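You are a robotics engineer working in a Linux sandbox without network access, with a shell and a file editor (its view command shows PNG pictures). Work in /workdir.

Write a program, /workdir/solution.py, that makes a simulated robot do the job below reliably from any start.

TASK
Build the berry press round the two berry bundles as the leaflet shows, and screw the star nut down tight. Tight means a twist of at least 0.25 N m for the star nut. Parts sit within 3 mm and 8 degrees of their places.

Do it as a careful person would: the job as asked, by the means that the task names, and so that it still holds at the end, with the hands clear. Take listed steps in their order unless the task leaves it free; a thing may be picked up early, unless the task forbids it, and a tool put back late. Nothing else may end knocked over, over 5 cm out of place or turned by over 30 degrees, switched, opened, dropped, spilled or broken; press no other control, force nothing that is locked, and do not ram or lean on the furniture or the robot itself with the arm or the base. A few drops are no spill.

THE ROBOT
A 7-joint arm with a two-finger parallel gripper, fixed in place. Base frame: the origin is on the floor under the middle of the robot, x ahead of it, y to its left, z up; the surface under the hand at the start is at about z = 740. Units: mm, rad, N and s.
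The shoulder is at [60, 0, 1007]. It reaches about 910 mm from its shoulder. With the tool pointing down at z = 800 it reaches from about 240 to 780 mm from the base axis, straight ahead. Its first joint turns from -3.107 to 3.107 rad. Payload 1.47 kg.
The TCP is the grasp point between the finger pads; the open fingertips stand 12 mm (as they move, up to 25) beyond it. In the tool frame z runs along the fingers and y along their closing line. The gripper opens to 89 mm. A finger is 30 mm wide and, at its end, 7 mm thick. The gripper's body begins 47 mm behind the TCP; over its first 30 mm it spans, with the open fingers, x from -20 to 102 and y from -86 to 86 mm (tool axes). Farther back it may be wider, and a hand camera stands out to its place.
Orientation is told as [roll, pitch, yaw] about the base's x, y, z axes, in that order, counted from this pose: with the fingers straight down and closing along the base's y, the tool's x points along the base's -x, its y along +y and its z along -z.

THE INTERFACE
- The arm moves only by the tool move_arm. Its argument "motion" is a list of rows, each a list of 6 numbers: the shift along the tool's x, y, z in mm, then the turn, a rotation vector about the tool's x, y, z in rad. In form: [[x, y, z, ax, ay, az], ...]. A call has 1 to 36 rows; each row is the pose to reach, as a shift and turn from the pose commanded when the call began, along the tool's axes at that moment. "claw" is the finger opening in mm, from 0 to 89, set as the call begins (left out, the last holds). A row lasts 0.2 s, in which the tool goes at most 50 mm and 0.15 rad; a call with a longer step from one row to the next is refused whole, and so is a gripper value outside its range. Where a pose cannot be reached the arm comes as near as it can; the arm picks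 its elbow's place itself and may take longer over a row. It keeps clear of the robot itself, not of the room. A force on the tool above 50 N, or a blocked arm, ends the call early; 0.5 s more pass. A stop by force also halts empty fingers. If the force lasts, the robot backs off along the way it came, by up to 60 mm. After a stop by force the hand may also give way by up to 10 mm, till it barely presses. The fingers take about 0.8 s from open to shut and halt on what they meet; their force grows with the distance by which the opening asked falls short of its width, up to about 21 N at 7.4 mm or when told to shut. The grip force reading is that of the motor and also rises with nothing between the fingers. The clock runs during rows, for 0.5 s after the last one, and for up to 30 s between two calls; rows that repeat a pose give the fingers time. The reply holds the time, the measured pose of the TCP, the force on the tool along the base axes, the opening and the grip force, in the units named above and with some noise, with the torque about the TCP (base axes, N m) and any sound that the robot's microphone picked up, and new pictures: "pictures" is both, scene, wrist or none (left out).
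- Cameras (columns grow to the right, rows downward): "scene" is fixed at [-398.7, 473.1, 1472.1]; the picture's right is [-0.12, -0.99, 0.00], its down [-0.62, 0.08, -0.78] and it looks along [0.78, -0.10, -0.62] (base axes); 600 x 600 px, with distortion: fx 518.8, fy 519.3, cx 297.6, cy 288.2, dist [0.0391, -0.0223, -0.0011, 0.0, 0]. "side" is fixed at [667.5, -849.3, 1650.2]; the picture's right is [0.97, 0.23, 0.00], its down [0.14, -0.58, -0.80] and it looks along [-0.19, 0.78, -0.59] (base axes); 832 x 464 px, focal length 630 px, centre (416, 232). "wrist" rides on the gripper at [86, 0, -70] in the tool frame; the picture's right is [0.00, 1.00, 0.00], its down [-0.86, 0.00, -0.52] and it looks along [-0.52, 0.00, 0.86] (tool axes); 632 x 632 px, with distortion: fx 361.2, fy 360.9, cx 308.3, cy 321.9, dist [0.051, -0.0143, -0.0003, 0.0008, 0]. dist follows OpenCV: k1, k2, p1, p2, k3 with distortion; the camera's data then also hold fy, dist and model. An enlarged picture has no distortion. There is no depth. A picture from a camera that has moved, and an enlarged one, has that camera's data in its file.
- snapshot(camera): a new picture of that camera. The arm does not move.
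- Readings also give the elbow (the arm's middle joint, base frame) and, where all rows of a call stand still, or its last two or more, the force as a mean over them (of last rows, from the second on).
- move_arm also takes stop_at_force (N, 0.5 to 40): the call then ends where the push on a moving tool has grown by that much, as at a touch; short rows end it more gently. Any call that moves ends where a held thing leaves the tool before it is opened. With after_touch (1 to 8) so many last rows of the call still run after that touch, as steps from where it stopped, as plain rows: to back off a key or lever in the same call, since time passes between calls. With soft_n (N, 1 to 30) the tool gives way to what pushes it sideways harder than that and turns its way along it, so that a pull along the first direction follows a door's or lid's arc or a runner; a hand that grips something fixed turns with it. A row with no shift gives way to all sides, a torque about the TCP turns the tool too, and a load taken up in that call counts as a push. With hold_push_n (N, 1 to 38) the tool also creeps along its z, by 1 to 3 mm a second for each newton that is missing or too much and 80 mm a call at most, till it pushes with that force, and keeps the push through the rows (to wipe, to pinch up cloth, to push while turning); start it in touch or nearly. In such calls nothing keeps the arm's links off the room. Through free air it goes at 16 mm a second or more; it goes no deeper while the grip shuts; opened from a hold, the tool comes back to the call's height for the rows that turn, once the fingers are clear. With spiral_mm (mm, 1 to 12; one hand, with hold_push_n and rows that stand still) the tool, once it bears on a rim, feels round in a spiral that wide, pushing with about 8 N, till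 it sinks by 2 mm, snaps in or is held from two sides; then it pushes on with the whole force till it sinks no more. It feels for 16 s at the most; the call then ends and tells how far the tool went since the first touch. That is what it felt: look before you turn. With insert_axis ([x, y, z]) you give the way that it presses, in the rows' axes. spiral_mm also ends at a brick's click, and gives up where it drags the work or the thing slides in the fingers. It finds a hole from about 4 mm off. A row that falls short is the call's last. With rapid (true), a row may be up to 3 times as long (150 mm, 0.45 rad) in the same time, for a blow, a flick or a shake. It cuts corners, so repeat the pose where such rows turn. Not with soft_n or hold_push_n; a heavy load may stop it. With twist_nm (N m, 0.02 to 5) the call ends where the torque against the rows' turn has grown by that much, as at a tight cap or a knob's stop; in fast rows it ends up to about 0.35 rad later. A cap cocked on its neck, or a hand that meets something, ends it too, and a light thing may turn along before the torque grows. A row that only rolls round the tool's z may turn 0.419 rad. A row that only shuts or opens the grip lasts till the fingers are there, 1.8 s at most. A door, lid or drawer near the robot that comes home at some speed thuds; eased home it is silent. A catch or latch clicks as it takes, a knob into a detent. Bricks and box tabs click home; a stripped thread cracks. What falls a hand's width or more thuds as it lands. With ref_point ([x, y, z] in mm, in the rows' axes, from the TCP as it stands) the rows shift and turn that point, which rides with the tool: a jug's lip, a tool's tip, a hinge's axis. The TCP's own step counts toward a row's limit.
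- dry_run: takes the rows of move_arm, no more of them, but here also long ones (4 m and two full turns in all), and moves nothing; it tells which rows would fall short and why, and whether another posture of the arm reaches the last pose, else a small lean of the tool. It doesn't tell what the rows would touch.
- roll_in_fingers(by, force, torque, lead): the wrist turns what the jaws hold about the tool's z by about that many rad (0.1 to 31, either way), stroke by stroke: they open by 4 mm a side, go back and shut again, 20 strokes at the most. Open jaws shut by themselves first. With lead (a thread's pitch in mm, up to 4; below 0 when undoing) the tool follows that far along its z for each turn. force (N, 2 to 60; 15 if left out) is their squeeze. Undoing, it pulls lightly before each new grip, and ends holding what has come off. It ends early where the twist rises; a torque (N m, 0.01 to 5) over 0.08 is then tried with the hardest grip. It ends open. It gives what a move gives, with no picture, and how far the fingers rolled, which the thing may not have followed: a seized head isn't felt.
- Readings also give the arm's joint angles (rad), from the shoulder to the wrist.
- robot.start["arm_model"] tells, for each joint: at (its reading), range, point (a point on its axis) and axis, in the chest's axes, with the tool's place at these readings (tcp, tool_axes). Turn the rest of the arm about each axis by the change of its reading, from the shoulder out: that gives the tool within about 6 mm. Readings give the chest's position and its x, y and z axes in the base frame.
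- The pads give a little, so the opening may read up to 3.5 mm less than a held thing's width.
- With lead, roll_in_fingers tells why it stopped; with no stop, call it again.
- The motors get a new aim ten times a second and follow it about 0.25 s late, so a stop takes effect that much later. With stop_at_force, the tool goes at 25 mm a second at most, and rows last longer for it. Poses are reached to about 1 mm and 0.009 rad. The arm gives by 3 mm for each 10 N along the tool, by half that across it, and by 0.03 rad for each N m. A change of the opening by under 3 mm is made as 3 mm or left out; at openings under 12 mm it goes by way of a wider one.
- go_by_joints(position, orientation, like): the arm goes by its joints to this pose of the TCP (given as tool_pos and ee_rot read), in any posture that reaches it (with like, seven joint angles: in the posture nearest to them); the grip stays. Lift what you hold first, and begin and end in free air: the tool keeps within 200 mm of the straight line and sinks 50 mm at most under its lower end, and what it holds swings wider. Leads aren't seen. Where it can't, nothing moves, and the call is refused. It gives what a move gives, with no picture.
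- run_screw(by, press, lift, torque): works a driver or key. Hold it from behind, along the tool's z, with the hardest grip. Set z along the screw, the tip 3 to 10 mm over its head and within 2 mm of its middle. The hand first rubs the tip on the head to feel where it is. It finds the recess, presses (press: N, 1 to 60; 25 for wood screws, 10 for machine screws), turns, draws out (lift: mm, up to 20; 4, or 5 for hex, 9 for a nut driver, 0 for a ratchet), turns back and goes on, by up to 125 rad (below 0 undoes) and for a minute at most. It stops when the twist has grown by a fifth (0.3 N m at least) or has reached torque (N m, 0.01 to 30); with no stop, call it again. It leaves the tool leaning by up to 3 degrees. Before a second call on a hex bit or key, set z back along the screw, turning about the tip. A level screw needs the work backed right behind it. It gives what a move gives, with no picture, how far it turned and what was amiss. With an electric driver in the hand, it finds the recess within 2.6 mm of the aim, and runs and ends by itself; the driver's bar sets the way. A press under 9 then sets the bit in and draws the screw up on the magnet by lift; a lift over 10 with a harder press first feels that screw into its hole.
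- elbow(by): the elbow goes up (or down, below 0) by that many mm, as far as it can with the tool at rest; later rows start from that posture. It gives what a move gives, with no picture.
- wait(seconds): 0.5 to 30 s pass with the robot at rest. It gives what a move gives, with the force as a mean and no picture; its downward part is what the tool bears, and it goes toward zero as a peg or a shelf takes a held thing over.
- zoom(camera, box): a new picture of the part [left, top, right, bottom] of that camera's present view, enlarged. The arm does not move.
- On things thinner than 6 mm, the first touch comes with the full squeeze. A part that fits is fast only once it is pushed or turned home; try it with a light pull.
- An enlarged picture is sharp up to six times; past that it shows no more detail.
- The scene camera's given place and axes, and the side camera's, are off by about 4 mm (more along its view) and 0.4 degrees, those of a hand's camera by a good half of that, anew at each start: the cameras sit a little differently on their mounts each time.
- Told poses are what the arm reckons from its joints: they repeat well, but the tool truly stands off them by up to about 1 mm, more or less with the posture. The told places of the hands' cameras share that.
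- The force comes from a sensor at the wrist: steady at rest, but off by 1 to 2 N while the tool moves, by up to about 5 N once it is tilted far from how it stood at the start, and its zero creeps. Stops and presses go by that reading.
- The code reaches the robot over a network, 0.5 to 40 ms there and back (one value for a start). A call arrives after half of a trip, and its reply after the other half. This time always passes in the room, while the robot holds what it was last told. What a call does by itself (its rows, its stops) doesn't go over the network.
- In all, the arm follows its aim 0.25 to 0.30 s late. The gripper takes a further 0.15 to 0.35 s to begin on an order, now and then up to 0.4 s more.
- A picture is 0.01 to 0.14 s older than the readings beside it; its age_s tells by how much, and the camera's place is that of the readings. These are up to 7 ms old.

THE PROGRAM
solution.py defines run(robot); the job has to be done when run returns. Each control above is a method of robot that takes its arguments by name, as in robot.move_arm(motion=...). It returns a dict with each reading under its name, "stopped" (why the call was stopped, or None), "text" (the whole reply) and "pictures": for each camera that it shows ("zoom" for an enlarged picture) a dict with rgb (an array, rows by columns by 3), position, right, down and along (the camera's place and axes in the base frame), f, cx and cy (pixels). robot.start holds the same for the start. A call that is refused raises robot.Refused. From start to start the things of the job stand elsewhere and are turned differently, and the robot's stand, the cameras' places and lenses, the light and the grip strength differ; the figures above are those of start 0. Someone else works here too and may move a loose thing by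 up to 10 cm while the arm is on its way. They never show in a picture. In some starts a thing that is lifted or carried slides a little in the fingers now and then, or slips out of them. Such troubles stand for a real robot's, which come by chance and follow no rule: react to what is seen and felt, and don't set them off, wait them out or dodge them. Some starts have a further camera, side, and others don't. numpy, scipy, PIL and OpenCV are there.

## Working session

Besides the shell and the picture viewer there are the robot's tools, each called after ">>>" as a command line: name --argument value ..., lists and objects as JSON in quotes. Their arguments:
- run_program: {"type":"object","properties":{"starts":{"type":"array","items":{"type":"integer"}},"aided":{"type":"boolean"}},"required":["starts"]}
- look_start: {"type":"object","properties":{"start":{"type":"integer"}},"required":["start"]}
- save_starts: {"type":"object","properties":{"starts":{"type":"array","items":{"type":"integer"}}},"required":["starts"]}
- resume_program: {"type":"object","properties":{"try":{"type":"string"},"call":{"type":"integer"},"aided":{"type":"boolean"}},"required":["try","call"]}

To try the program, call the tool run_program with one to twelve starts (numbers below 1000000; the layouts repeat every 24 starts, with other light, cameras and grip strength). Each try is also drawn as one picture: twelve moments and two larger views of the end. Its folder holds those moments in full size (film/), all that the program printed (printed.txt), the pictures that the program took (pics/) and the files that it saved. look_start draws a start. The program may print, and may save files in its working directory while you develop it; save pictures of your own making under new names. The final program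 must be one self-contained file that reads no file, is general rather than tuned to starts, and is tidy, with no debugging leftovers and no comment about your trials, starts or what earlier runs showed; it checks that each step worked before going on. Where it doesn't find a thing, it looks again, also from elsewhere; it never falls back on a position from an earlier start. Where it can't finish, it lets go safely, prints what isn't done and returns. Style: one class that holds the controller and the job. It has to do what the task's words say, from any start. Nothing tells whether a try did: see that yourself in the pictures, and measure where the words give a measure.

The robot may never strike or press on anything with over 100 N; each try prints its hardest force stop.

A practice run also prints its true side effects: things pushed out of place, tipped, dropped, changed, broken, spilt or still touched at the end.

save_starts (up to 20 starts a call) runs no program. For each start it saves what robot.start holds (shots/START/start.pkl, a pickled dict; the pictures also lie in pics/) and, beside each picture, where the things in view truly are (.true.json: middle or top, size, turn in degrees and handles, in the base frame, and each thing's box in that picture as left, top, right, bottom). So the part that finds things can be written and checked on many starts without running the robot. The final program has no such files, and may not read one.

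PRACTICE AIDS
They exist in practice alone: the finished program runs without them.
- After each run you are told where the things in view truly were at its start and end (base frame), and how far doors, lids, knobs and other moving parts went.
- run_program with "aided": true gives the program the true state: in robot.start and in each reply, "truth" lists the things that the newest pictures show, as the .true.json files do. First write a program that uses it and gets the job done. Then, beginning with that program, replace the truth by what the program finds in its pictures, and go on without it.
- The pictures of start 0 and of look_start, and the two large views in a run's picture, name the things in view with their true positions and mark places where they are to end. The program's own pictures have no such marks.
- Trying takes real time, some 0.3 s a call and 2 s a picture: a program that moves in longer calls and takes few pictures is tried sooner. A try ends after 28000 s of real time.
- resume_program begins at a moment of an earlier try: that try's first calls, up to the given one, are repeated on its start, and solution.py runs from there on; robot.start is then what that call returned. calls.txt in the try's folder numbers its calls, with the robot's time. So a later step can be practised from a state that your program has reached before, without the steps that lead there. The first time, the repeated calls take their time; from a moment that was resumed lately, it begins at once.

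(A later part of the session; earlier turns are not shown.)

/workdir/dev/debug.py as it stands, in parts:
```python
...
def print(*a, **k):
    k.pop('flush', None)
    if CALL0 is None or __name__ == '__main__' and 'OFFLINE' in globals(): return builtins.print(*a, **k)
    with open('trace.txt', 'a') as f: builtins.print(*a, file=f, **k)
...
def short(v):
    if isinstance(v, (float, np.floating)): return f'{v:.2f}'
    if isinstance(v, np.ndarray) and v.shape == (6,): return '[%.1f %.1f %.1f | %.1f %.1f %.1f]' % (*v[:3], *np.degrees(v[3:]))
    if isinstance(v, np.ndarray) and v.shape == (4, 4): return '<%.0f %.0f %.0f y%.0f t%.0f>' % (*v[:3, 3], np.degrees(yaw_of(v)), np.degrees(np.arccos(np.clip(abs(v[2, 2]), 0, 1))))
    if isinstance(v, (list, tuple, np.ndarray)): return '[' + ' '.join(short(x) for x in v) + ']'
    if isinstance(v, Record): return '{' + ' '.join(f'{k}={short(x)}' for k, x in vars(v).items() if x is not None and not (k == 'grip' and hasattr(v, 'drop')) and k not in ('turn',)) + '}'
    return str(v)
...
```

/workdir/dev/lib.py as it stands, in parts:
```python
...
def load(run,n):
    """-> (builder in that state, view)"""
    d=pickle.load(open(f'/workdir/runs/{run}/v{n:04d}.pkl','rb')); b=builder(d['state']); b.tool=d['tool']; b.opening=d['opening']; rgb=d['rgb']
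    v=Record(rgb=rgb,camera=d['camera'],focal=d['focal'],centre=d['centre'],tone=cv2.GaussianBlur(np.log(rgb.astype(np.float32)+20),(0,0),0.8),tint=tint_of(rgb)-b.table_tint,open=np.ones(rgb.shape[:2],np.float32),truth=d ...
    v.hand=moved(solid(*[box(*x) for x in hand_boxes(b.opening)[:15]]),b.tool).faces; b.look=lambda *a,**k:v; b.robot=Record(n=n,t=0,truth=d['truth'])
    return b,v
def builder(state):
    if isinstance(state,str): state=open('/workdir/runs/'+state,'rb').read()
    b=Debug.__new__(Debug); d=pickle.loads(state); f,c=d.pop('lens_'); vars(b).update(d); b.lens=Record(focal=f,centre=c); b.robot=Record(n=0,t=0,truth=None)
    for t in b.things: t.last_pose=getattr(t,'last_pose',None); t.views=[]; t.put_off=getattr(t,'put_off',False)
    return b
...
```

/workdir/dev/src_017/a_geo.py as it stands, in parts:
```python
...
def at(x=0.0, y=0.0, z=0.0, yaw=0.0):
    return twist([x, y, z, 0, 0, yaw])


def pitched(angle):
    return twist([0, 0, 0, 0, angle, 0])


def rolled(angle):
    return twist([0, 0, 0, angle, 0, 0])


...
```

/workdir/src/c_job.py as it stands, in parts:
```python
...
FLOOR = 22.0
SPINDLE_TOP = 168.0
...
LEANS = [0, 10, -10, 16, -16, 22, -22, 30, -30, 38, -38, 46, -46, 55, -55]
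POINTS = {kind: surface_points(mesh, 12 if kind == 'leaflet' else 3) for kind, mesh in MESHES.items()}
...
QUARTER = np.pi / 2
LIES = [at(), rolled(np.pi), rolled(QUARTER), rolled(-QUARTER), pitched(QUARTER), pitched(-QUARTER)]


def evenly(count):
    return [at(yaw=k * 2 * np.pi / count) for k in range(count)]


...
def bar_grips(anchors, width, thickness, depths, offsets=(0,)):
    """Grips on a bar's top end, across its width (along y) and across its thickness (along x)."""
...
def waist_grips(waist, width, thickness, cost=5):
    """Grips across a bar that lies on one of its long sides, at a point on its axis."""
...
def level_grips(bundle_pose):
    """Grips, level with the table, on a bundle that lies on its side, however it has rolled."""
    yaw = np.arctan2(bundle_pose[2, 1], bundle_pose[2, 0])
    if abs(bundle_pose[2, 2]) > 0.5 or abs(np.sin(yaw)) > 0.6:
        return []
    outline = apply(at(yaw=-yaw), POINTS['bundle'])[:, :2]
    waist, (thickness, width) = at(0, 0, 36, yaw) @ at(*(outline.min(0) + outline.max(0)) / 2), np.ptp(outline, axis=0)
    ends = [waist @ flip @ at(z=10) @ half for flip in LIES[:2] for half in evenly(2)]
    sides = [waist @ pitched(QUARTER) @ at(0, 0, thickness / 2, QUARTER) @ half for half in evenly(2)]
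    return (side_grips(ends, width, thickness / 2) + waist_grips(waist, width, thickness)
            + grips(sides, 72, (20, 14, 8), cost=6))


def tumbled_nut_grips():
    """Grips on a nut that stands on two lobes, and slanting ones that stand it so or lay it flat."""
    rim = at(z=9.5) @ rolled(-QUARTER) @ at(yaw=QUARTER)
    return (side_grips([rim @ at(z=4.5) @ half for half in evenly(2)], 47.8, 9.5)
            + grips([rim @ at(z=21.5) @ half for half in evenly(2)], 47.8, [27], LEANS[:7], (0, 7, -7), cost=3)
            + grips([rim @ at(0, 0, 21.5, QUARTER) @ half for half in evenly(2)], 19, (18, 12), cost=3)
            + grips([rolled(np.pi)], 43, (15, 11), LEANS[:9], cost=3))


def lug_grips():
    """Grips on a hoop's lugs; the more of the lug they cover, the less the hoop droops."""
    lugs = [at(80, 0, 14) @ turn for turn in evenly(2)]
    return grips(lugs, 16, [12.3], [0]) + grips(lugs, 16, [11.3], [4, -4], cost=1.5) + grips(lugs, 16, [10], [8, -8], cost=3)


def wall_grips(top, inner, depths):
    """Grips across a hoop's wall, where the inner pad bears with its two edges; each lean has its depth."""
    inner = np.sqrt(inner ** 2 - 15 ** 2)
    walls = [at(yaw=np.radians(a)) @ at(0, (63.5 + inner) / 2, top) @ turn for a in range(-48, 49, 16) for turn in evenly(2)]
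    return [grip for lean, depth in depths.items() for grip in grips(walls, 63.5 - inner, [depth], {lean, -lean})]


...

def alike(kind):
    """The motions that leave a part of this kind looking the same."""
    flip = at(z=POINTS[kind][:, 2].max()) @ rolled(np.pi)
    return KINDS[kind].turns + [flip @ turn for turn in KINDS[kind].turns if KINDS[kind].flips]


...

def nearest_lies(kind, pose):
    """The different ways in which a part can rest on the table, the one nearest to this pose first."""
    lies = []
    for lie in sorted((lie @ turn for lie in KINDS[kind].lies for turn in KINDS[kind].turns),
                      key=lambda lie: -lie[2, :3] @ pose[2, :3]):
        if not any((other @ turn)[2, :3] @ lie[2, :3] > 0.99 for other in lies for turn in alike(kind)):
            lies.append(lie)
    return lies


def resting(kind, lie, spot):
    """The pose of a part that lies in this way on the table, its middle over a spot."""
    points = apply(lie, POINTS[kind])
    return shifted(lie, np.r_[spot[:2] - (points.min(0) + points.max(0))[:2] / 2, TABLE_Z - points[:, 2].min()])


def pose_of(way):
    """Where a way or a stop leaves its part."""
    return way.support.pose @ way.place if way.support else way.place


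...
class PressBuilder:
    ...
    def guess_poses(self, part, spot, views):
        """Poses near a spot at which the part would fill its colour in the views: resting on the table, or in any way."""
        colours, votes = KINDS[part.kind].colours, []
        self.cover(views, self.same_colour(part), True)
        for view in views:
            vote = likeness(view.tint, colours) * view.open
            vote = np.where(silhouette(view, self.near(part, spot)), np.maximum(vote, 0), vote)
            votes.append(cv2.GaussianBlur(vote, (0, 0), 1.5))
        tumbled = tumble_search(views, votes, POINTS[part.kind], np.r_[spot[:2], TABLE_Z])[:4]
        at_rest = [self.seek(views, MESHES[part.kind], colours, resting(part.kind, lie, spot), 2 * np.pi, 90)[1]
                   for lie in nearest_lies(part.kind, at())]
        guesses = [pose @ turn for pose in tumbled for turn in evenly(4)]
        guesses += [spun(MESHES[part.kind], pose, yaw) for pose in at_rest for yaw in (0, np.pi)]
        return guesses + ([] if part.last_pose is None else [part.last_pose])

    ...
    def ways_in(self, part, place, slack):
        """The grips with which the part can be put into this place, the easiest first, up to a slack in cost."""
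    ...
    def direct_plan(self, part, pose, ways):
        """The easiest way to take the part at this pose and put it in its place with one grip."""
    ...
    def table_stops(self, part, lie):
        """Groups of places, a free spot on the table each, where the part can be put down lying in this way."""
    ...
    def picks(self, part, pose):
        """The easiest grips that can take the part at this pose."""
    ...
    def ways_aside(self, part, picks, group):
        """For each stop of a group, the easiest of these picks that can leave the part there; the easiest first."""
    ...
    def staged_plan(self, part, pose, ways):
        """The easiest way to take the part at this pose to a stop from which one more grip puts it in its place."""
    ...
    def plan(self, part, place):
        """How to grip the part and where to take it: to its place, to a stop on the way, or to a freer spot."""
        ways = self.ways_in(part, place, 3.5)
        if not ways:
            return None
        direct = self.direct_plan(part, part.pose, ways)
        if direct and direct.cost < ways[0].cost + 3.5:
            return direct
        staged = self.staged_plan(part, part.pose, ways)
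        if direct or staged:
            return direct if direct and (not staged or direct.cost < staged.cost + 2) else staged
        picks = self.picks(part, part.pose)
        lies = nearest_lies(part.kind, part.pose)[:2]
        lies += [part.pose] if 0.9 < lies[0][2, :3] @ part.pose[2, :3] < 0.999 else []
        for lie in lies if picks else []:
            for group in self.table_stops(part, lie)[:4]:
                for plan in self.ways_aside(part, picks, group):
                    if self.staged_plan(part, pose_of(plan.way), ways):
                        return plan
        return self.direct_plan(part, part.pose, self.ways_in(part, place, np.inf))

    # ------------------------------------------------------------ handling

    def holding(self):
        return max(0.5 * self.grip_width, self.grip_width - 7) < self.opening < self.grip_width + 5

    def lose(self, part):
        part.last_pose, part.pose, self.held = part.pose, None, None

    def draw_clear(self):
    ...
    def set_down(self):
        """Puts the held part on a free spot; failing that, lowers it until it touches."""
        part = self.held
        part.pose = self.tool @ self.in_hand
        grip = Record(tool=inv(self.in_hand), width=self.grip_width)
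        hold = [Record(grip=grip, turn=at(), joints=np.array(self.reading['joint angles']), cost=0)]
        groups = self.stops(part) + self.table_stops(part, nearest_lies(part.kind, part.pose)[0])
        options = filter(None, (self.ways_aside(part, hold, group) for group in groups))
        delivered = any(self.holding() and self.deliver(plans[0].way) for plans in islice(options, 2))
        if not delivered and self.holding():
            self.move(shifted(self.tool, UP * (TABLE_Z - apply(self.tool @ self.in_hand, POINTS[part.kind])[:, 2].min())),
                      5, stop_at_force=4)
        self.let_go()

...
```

```bash
cd /workdir && python - <<'EOF'
p='src/c_job.py'; s=open(p).read()
def rep(a,b,n=1):
    global s
    assert s.count(a)==n,(s.count(a),a)
    s=s.replace(a,b)
rep('''LIES = [at(), rolled(np.pi), rolled(QUARTER), rolled(-QUARTER), pitched(QUARTER), pitched(-QUARTER)]
''','''UPRIGHT, OVERTURNED = at(), rolled(np.pi)
''')
rep("for flip in LIES[:2] for half","for flip in (UPRIGHT, OVERTURNED) for half")
a=s.index('def wall_grips'); b=s.index('def alike')
s=s[:a]+'''def wall_grips(edge, inner, depths):
    """Grips across a hoop's wall, where the inner pad bears with its two edges; each lean has its depth."""
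    inner = np.sqrt(inner ** 2 - 15 ** 2)
    walls = [edge @ at(yaw=np.radians(angle)) @ at(0, (63.5 + inner) / 2) @ turn
             for angle in range(-48, 49, 16) for turn in evenly(2)]
    return [grip for lean, depth in depths.items() for grip in grips(walls, 63.5 - inner, [depth], {lean, -lean})]


def block_grips():
    """Grips on the block from above, and slanting ones from end to end that turn it off its side."""
    slanting = [grip for side in (1, -1) for grip in grips([at(0, 14 * side, 22, QUARTER)], 70, [11], [45 * side], cost=2)]
    return bar_grips([at(z=22)], 28, 70, (17, 13, 9)) + slanting


# For each kind, in the leaflet's order:
#   colours  what it is found by
#   turns    the turns about its axis that leave it the same; flips: whether it is the same upside down
#   places   where it belongs, in the base's frame
#   looks    the heights above its place at which it is measured and lined up
#   drops    how far it may be left to sink by itself
#   grips    the grips that put it in; spare: those that serve only to take it to a freer spot
#   lies     the ways in which it can be put on the table; the top hoop, put on its edge, tips over upright
KINDS = {
    'bundle': Record(
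        colours=['purple'], turns=evenly(1), flips=True,
        places=[at(yaw=side * QUARTER) @ at(23.5, 0, FLOOR) for side in (1, -1)], looks=(155, 30), drops=(0.5,),
        grips=bar_grips([at(z=72) @ turn for turn in evenly(2)], 56, 28.6, (26, 20)) + waist_grips(at(z=36), 56, 28.6),
        spare=[], lies=[UPRIGHT, pitched(QUARTER), pitched(-QUARTER)]),
    'stave': Record(
        colours=['brown'], turns=evenly(2), flips=True,
        places=[turn @ at(yaw=np.pi / 10) @ at(52, 0, FLOOR) for turn in evenly(10)], looks=(110, 26), drops=(0.5, 4, 7),
        grips=bar_grips([at(z=100)], 24, 12, (22, 18, 14), (0, 3, -3)) + waist_grips(at(z=50), 24, 12),
        spare=waist_grips(at(z=75), 24, 12, 6) + waist_grips(at(z=100), 24, 12, 7),
        lies=[UPRIGHT, pitched(QUARTER), rolled(QUARTER)]),
    'black hoop': Record(
        colours=['black'], turns=evenly(2), flips=True,
        places=[at(0, 0, 40, QUARTER)], looks=(145, 90), drops=(0.5,),
        grips=lug_grips(), spare=wall_grips(at(z=14), 60.5, {0: 11, 16: 7, 30: 3.5, 42: 1}), lies=[UPRIGHT]),
    'top hoop': Record(
        colours=['grey'], turns=evenly(2), flips=False,
        places=[at(0, 0, FLOOR + 86, QUARTER)], looks=(77, 22), drops=(8.1,),
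        grips=wall_grips(at(z=17), 50, {0: 10}),
        spare=wall_grips(at(z=17), 50, {16: 10.5, 30: 7, 42: 4.5}) + wall_grips(OVERTURNED, 60.5, {0: 11, 30: 3.5, 52: -1}),
        lies=[UPRIGHT, OVERTURNED, pitched(1.3), pitched(-1.3)]),
    'plate': Record(
        colours=['tan'], turns=evenly(12), flips=False,
        places=[at(z=FLOOR + 72)], looks=(84,), drops=(0.5,),
        grips=grips([at(z=40)], 34, (20, 15)), spare=[], lies=[UPRIGHT, OVERTURNED]),
    'block': Record(
        colours=['brown'], turns=evenly(2), flips=True,
        places=[at(0, 0, FLOOR + 112, QUARTER)], looks=(44,), drops=(0.5,),
        grips=block_grips(),
        spare=waist_grips(at(z=11) @ pitched(QUARTER), 28, 22) + grips([at(35, 0, 11) @ pitched(QUARTER)], 28, [18], cost=4),
        lies=[UPRIGHT, rolled(QUARTER), pitched(-QUARTER)]),
    'nut': Record(
        colours=['red'], turns=evenly(6), flips=False,
        places=[at(z=SPINDLE_TOP)], looks=(10,), drops=(0.0,),
        grips=grips([at(z=19)], 43, (15, 11, 7), [0]),
        spare=grips([at(z=19)], 43, (15, 11, 7), LEANS[1:]) + grips([at(0, 0, 19, np.pi / 6)], 47.8, (15, 11, 7), cost=1.5)
        + tumbled_nut_grips(), lies=[UPRIGHT, OVERTURNED, rolled(QUARTER)]),
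}


'''+s[b:]
rep("grips([rolled(np.pi)], 43","grips([OVERTURNED], 43")
rep("flip = at(z=POINTS[kind][:, 2].max()) @ rolled(np.pi)","flip = at(z=POINTS[kind][:, 2].max()) @ OVERTURNED")
a=s.index('def nearest_lies'); b=s.index('def resting')
s=s[:a]+'''def nearest_lies(kind, pose):
    """The ways in which a part can be put on the table, the nearest to this pose first; its present way, if askew, last."""
    def nearness(lie):
        return max(lie[2, :3] @ (pose @ turn)[2, :3] for turn in alike(kind))

    lies = sorted(KINDS[kind].lies, key=nearness, reverse=True)
    return lies + ([pose] if 0.9 < nearness(lies[0]) < 0.999 else [])


'''+s[b:]
rep("for lie in nearest_lies(part.kind, at())]","for lie in KINDS[part.kind].lies]")
rep("self.table_stops(part, nearest_lies(part.kind, part.pose)[0])","self.table_stops(part, part.pose)")
a=s.index("        picks = self.picks(part, part.pose)\n        lies ="); b=s.index("    # ------------------------------------------------------------ handling")
s=s[:a]+'''        picks, aside = self.picks(part, part.pose), None
        for lie in nearest_lies(part.kind, part.pose) if picks else []:
            for group in self.table_stops(part, lie)[:4]:
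                for plan in self.ways_aside(part, picks, group):
                    if self.staged_plan(part, pose_of(plan.way), ways):
                        return plan
                    aside = aside or plan
        return self.direct_plan(part, part.pose, self.ways_in(part, place, np.inf)) or aside

'''+s[b:]
open(p,'w').write(s)
EOF
cat > dev/k38.py <<'EOF'
exec(open('/workdir/dev/lib.py').read())
def show(p): return short(p and [p.way.grip.tool,p.way.grip.width,p.way.support and p.way.support.kind,pose_of(p.way),p.cost])
def chain(name,b,part,place):
    b.reading={'joint angles':np.zeros(7)}
    for _ in range(5):
        t=time.time(); p=b.plan(part,place); print(name,short(part.pose),part.pose[2,:3].round(1),show(p),round(time.time()-t),flush=True)
        if p is None or p.way.support is b.base: break
        part.pose=pose_of(p.way)
if sys.argv[1]=='hoop':
    b,v=load('019_start109',544); chain('109',b,[t for t in b.things if t.kind=='top hoop'][0],KINDS['top hoop'].places[0])
for f in sorted(glob.glob(f'/workdir/dev/none/{sys.argv[2]}*')):
    st,kind,k=pickle.load(open(f,'rb')); b=builder(st)
    c=[t for t in b.things if t.kind==kind and t.place is None]; part=min(c,key=lambda t:abs(t.pose[2,2]))
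    chain(f.split('/')[-1],b,part,KINDS[kind].places[k])
EOF
(timeout 550 python dev/k38.py hoop blo > /tmp/a.txt 2>&1 & timeout 550 python dev/k38.py - nut > /tmp/b.txt 2>&1; wait); cat /tmp/a.txt /tmp/b.txt
```

```text
109 <748 319 757 y-70 t0> [ 0. -0. -1.] [<-3 -64 -16 y16 t52> 4.89 None <230 638 820 y-30 t74> 3.86] 37
109 <230 638 820 y-30 t74> [-1.   0.   0.3] [<-4 56 31 y180 t16> 15.80 None <217 654 740 y30 t0> 8.47] 2
109 <217 654 740 y30 t0> [0. 0. 1.] [<-29 47 32 y-148 t0> 15.80 base <517 374 848 y135 t0> 5.79] 0
blo_2_0_2_0.pkl <390 288 775 y15 t90> [1. 0. 0.] [<42 0 11 y180 t90> 28 None <326 278 775 y-30 t90> 4.23] 19
blo_2_0_2_0.pkl <326 278 775 y-30 t90> [1. 0. 0.] [<-4 0 33 y180 t22> 28 base <516 304 874 y135 t0> 2.66] 3
blo_2_0_3_0.pkl <632 358 775 y157 t90> [1. 0. 0.] [<42 0 11 y180 t90> 28 None <691 234 775 y120 t90> 4.12] 14
blo_2_0_3_0.pkl <691 234 775 y120 t90> [1. 0. 0.] [<10 0 29 y180 t55> 28 base <516 304 874 y-45 t0> 5.49] 7
blo_2_0_4_0.pkl <280 276 754 y117 t90> [0. 1. 0.] [<0 19 11 y180 t90> 22 None <336 555 754 y-90 t90> 5.59] 22
blo_2_0_4_0.pkl <336 555 754 y-90 t90> [0. 1. 0.] [<0 19 27 y-90 t45> 70 None <325 555 740 y150 t0> 8.25] 6
blo_2_0_4_0.pkl <325 555 740 y150 t0> [0. 0. 1.] [<0 0 24 y-90 t0> 70 base <445 375 874 y135 t0> 0.34] 4
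blo_2_0_9_0.pkl <492 366 775 y-135 t90> [1. 0. 0.] [<4 21 11 y-30 t90> 22 None <477 458 775 y60 t90> 6.56] 11
blo_2_0_9_0.pkl <477 458 775 y60 t90> [1. 0. 0.] [<10 0 29 y180 t55> 28 base <552 268 874 y135 t0> 5.48] 6
nut_2_0_16_0.pkl <620 262 759 y109 t0> [ 0.  0. -1.] [<-3 -0 -12 y180 t16> 43 None <676 184 759 y150 t0> 5.52] 46
nut_2_0_16_0.pkl <676 184 759 y150 t0> [ 0.  0. -1.] [<0 14 -10 y-90 t55> 47.80 None <676 173 761 y0 t90> 6.00] 54
nut_2_0_16_0.pkl <676 173 761 y0 t90> [0. 1. 0.] [<-5 -3 34 y-150 t22> 47.80 None <676 164 740 y-30 t0> 6.12] 4
nut_2_0_16_0.pkl <676 164 740 y-30 t0> [0. 0. 1.] [<0 0 28 y180 t0> 43 base <516 304 908 y-15 t0> 0.97] 0
nut_2_0_19_0.pkl <360 304 759 y160 t0> [ 0.  0. -1.] [<0 -0 -9 y180 t0> 43 None <376 484 759 y120 t0> 4.10] 54
nut_2_0_19_0.pkl <376 484 759 y120 t0> [ 0.  0. -1.] [<0 14 -10 y-90 t55> 47.80 None <386 484 761 y-90 t90> 5.73] 57
nut_2_0_19_0.pkl <386 484 761 y-90 t90> [0. 1. 0.] [<-5 -3 34 y-150 t22> 47.80 None <376 484 740 y120 t0> 6.37] 3
nut_2_0_19_0.pkl <376 484 740 y120 t0> [0. 0. 1.] [<0 0 28 y180 t0> 43 base <516 304 908 y-15 t0> 0.97] 0
nut_2_0_8_0.pkl <383 292 761 y-53 t90> [ 0. -1.  0.] [<0 29 10 y180 t90> 19 None <368 463 761 y90 t90> 3.40] 17
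nut_2_0_8_0.pkl <368 463 761 y90 t90> [0. 1. 0.] [<-0 14 29 y-90 t55> 47.80 None <377 463 740 y60 t0> 6.71] 3
nut_2_0_8_0.pkl <377 463 740 y60 t0> [0. 0. 1.] [<0 0 28 y180 t0> 43 base <517 303 908 y-15 t0> 0.96] 0
nut_2_0_9_0.pkl <411 256 761 y165 t90> [ 0. -1.  0.] [<-0 14 29 y-90 t55> 47.80 None <412 428 740 y180 t0> 6.84] 5
nut_2_0_9_0.pkl <412 428 740 y180 t0> [0. 0. 1.] [<0 0 28 y180 t0> 43 base <552 268 908 y-15 t0> 0.95] 0
```

```bash
cd /workdir; ls; ls dev src runs; wc -l src/*; cat dev/build.py; cat dev/debug.py; cat dev/m_all.py; cat dev/m_drop.py
```

```text
__pycache__
dev
o0343.jpg
o0477.jpg
pics
runs
shots
solution.py
src
start0
dev:
base.py
build.py
c1.py
cal0.pkl
cal9.pkl
cal9b.pkl
debug.py
e1.py
ev.py
geo.py
k1.py
k10.py
k11.py
k12.py
k13.py
k14.py
k15.py
k16.py
k17.py
k18.py
k19.py
k2.py
k20.py
k21.py
k22.py
k23.py
k3.py
k30.py
k31.py
k32.py
k33.py
k34.py
k35.py
k36.py
k37.py
k38.py
k4.py
k5.py
k6.py
k7.py
k8.py
k9.py
kin.py
lib.py
m1.py
m2.py
m3.py
m4.py
m5.py
m6.py
m7.py
m_a.png
m_all.py
m_b.png
m_drop.py
m_near.py
m_nut.py
m_survey.py
m_x1.py
mc0.txt
mc1.txt
mc2.txt
mont.py
mount0.pkl
none
showlog.py
src_014
src_016
src_017
t.jpg
t.png
t2.png
tile.py
vis.py

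runs:
003_start0
004_start0
005_start0
006_start0
007_start0
008_start0
009_start0
009_start15
009_start2
009_start5
009_start7
009_start9
010_start0
010_start1
011_start0
012_start0
013_start1
013_start2
013_start3
014_start0
014_start1
014_start10
014_start11
014_start2
014_start3
014_start4
014_start5
014_start6
014_start7
014_start8
014_start9
015_start1
015_start4
016_start11
016_start12
016_start13
016_start14
016_start15
016_start16
016_start2
016_start3
016_start6
016_start7
016_start8
016_start9
017_start11
017_start16
017_start17
017_start18
017_start19
017_start2
017_start20
017_start21
017_start22
017_start23
017_start3
017_start6
019_start100
019_start101
019_start102
019_start103
019_start104
019_start105
019_start106
019_start107
019_start108
019_start109
019_start110
019_start111
020_start100

src:
a_geo.py
b_vis.py
c_job.py
  209 src/a_geo.py
  220 src/b_vis.py
 1162 src/c_job.py
 1591 total
"""build.py final | build.py MAINFILE [try call]"""
import sys,base64
src=''.join(open(f'/workdir/src/{n}.py').read() for n in ('a_geo','b_vis','c_job'))
if sys.argv[1]!='final':
    state,call='',0
    if len(sys.argv)>2:
        call=int(sys.argv[3]); state=base64.b64encode(open(f'/workdir/runs/{sys.argv[2]}/'+(sys.argv[4] if len(sys.argv)>4 else f's{call:04d}.pkl'),'rb').read()).decode()
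    src+=open('/workdir/dev/debug.py').read()+f'\nSTATE={state!r}\nCALL0={call}\n'+open(sys.argv[1]).read()
open('/workdir/solution.py','w').write(src)


import pickle, time, base64, traceback, builtins
def print(*a, **k):
    k.pop('flush', None)
    if CALL0 is None or __name__ == '__main__' and 'OFFLINE' in globals(): return builtins.print(*a, **k)
    with open('trace.txt', 'a') as f: builtins.print(*a, file=f, **k)
np.set_printoptions(suppress=True, linewidth=220, precision=2)
NAMES = {'berry bundle': 'bundle', 'oak stave': 'stave', 'black hoop': 'black hoop', 'rimmed top hoop': 'top hoop', 'pressing plate': 'plate', 'pressing block': 'block'}
def short(v):
    if isinstance(v, (float, np.floating)): return f'{v:.2f}'
    if isinstance(v, np.ndarray) and v.shape == (6,): return '[%.1f %.1f %.1f | %.1f %.1f %.1f]' % (*v[:3], *np.degrees(v[3:]))
    if isinstance(v, np.ndarray) and v.shape == (4, 4): return '<%.0f %.0f %.0f y%.0f t%.0f>' % (*v[:3, 3], np.degrees(yaw_of(v)), np.degrees(np.arccos(np.clip(abs(v[2, 2]), 0, 1))))
    if isinstance(v, (list, tuple, np.ndarray)): return '[' + ' '.join(short(x) for x in v) + ']'
    if isinstance(v, Record): return '{' + ' '.join(f'{k}={short(x)}' for k, x in vars(v).items() if x is not None and not (k == 'grip' and hasattr(v, 'drop')) and k not in ('turn',)) + '}'
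    return str(v)
class Counted:
    def __init__(s, robot): s.r = robot; s.n = CALL0; s.start = robot.start; s.Refused = robot.Refused; s.truth = None; s.t = 0
    def __getattr__(s, name):
        def call(**kw):
            s.n += 1
            try: r = getattr(s.r, name)(**kw)
            except s.Refused as e: print(f'  #{s.n} REFUSED', name, str(e)[:200]); raise
            if r.get('truth'): s.truth = r['truth']
            s.t = r.get('time', s.t)
            if r.get('stopped'): print(f'  #{s.n} STOP', name, str(r['stopped'])[:150], r.get('ft_force'))
            for k in r:
                if 'sound' in k or 'hear' in k: print(f'  #{s.n} SOUND', r[k])
            if name == 'roll_in_fingers' and 'fingers rolled' not in r:
                print('KEYS', list(r)); r['fingers rolled'] = float(r['text'].split('fingers rolled:')[1].split()[0])
            return r
        return call
class Debug(PressBuilder):
    shots = 0
    def view_of(self, picture):
        v = super().view_of(picture); v.rgb = picture['rgb']; return v
    def look(self, *a, **k):
        v = super().look(*a, **k); self.shots += 1; v.n = self.robot.n; v.tool = self.tool; v.opening = self.opening
        pickle.dump(dict(rgb=v.rgb, camera=v.camera, focal=v.focal, centre=v.centre, tool=self.tool, opening=self.opening, state=self.state(), truth=self.robot.truth), open(f'v{v.n:04d}.pkl', 'wb'))
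        return v
    def state(self):
        keep = [(t, getattr(t, 'views', [])) for t in self.things]
        for t, _ in keep: t.views = []
        try: return self.state_()
        finally:
            for t, v in keep: t.views = v
    def state_(self):
        return pickle.dumps({k: v for k, v in vars(self).items() if k not in ('robot', 'reading', 'lens', 'tool', 'opening') and not callable(v)} | dict(lens_=(self.lens.focal, self.lens.centre)))
    def trace(self, tag, thing=None, view=None, pose=None, **named):
        line = f'#{self.robot.n} t{self.robot.t:.0f} {tag} {thing.kind if thing else ""} ' + ' '.join(f'{k}={short(v)}' for k, v in named.items())
        if view is not None and pose is not None:
            if tag in ('inspect', 'found', 'surveyed'): line += ' ' + short(pose)
            if self.robot.truth and thing.kind in NAMES.values():
                mid = apply(pose, UP * MESHES[thing.kind].faces[:, :3, 2].max() / 2)
                c = [t for t in self.robot.truth if NAMES.get(t['name']) == thing.kind]
                if c:
                    t = min(c, key=lambda t: norm(mid - t['centre'])); line += f" | err {short(mid - t['centre'])} yaw {np.degrees(wrapped(2*(yaw_of(pose)-np.radians(t['yaw'])))/2 if thing.kind != 'bundle' else wrapped(yaw_of(pose)-np.radians(t['yaw']))):.0f} tilt {t['tilt']}/{np.degrees(np.arccos(np.clip(pose[2, 2], -1, 1))):.0f}"
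            im = getattr(view, 'im', None)
            if im is None: im = view.im = np.ascontiguousarray(view.rgb[:, :, ::-1]); cv2.putText(im, f'{view.n} {tag}', (4, 18), 0, .6, (0, 255, 255), 2)
            P, _ = visible_edges(moved(MESHES[thing.kind], pose), view.camera[:3, 3], np.concatenate([view.hand, self.near(thing, pose[:3, 3])]), 1.5)
            for u, w in project(view, P): cv2.circle(im, (int(round(np.clip(u, -9, 999))), int(round(np.clip(w, -9, 999)))), 1 if tag != 'base' else 0, (0, 255, 0) if tag != 'base' else (255, 255, 0), -1)
            cv2.imwrite(f'o{view.n:04d}.jpg', im)
        print(line, flush=True)
    def fit_next(self, kind):
        open(f's{self.robot.n:04d}.pkl', 'wb').write(self.state()); print(f'== #{self.robot.n} {kind} cpu {time.process_time():.0f}')
        return super().fit_next(kind)
def run(robot):
    r = Counted(robot)
    if STATE:
        b = Debug.__new__(Debug); d = pickle.loads(base64.b64decode(STATE)); f, c = d.pop('lens_'); vars(b).update(d); b.robot = r
        b.lens = Record(focal=f, centre=c, tone=np.zeros((632, 632, 3))); b.note(robot.start)
    else:
        b = Debug(r)
    try: main(b); builtins.print('DONE')
    except Exception as e: print(traceback.format_exc()); builtins.print('FAILED', repr(e))
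    open('s_end.pkl', 'wb').write(b.state())
def main(b):
    if not STATE: b.survey(); print('mount', short(untwist(b.mount)), 'base', untwist(b.base.pose)[[0,1,2]], np.degrees(yaw_of(b.base.pose)))
    b.build()
SEED = 1
def main(b):
    r = b.robot; raw = r.r
    rng = np.random.default_rng(int(np.abs(b.tool[:3, 3]).sum() * 10) + SEED)
    todo = {('stave', int(k)) for k in rng.choice(10, 2, replace=False)}
    if rng.random() < .5: todo.add(('bundle', int(rng.integers(2))))
    for kind in ('black hoop', 'top hoop', 'plate', 'block', 'nut'):
        if rng.random() < .45: todo.add((kind, 0))
    print('DROPS', sorted(todo))
    st = Record(n=None)
    class Dropper:
        Refused = raw.Refused; start = raw.start
        def __getattr__(s, name):
            def call(**kw):
                moving = name == 'go_by_joints' or name == 'move_arm' and np.abs(kw['motion']).max() > 8
                if st.n is None or not b.held or not moving: return getattr(raw, name)(**kw)
                if st.n > 1: st.n -= 1; return getattr(raw, name)(**kw)
                if name == 'go_by_joints': raw.wait(seconds=0.5); raise raw.Refused('test')
                st.n = None
                rows = [np.array(x) for x in kw['motion']]; k = int(rng.integers(len(rows) // 3, len(rows)))
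                more = {a: v for a, v in kw.items() if a != 'motion'}
                if k: raw.move_arm(motion=[x.tolist() for x in rows[:k]], **more); r.n += 1
                zero = twist(rows[k - 1]) if k else np.eye(4)
                rep = raw.move_arm(motion=[untwist(inv(zero) @ twist(x)).tolist() for x in rows[k:k + 4]], claw=min(89, b.opening + 7), **more)
                b.note(rep); print(f'  #{r.n} DROP', b.held.kind, short(b.tool @ b.in_hand), 'from base', short(inv(b.base.pose) @ b.tool @ b.in_hand))
                rep = dict(raw.move_arm(motion=[[0.0] * 6], claw=0)); r.n += 1; rep['stopped'] = 'test drop'
                return rep
            return call
    r.r = Dropper()
    lift = b.lift
    def armed():
        key = (b.held.kind, b.count_placed(b.held.kind))
        st.n = None
        if key in todo: todo.discard(key); st.n = int(rng.choice([1, 2, 2, 2, 3, 3, 4]))
        return lift()
    b.lift = armed
    let_go = b.let_go
    def disarmed(): st.n = None; let_go()
    b.let_go = disarmed
    if not STATE: b.survey()
    fit_next = b.fit_next
    def tolerant(kind):
        try: fit_next(kind)
        except RuntimeError as e:
            print(f'  #{r.n} FAIL', e); builtins.print('FAIL', r.n, e)
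            if kind != 'stave': raise
            if b.held and b.holding(): b.set_down()
            loose = [t for t in b.things if t.kind == kind and t.place is None]
            part = min(loose, key=lambda t: (t.pose is not None, not t.put_off, t.pose is not None and abs(t.pose[2, 2]) > .98))
            taken = [t.place for t in b.things if t.place is not None]
            part.place = next(p for p in KINDS[kind].places if not any(p is o for o in taken))
            if part.pose is None: part.pose = b.base.pose @ part.place
    b.fit_next = tolerant
    b.build()
```

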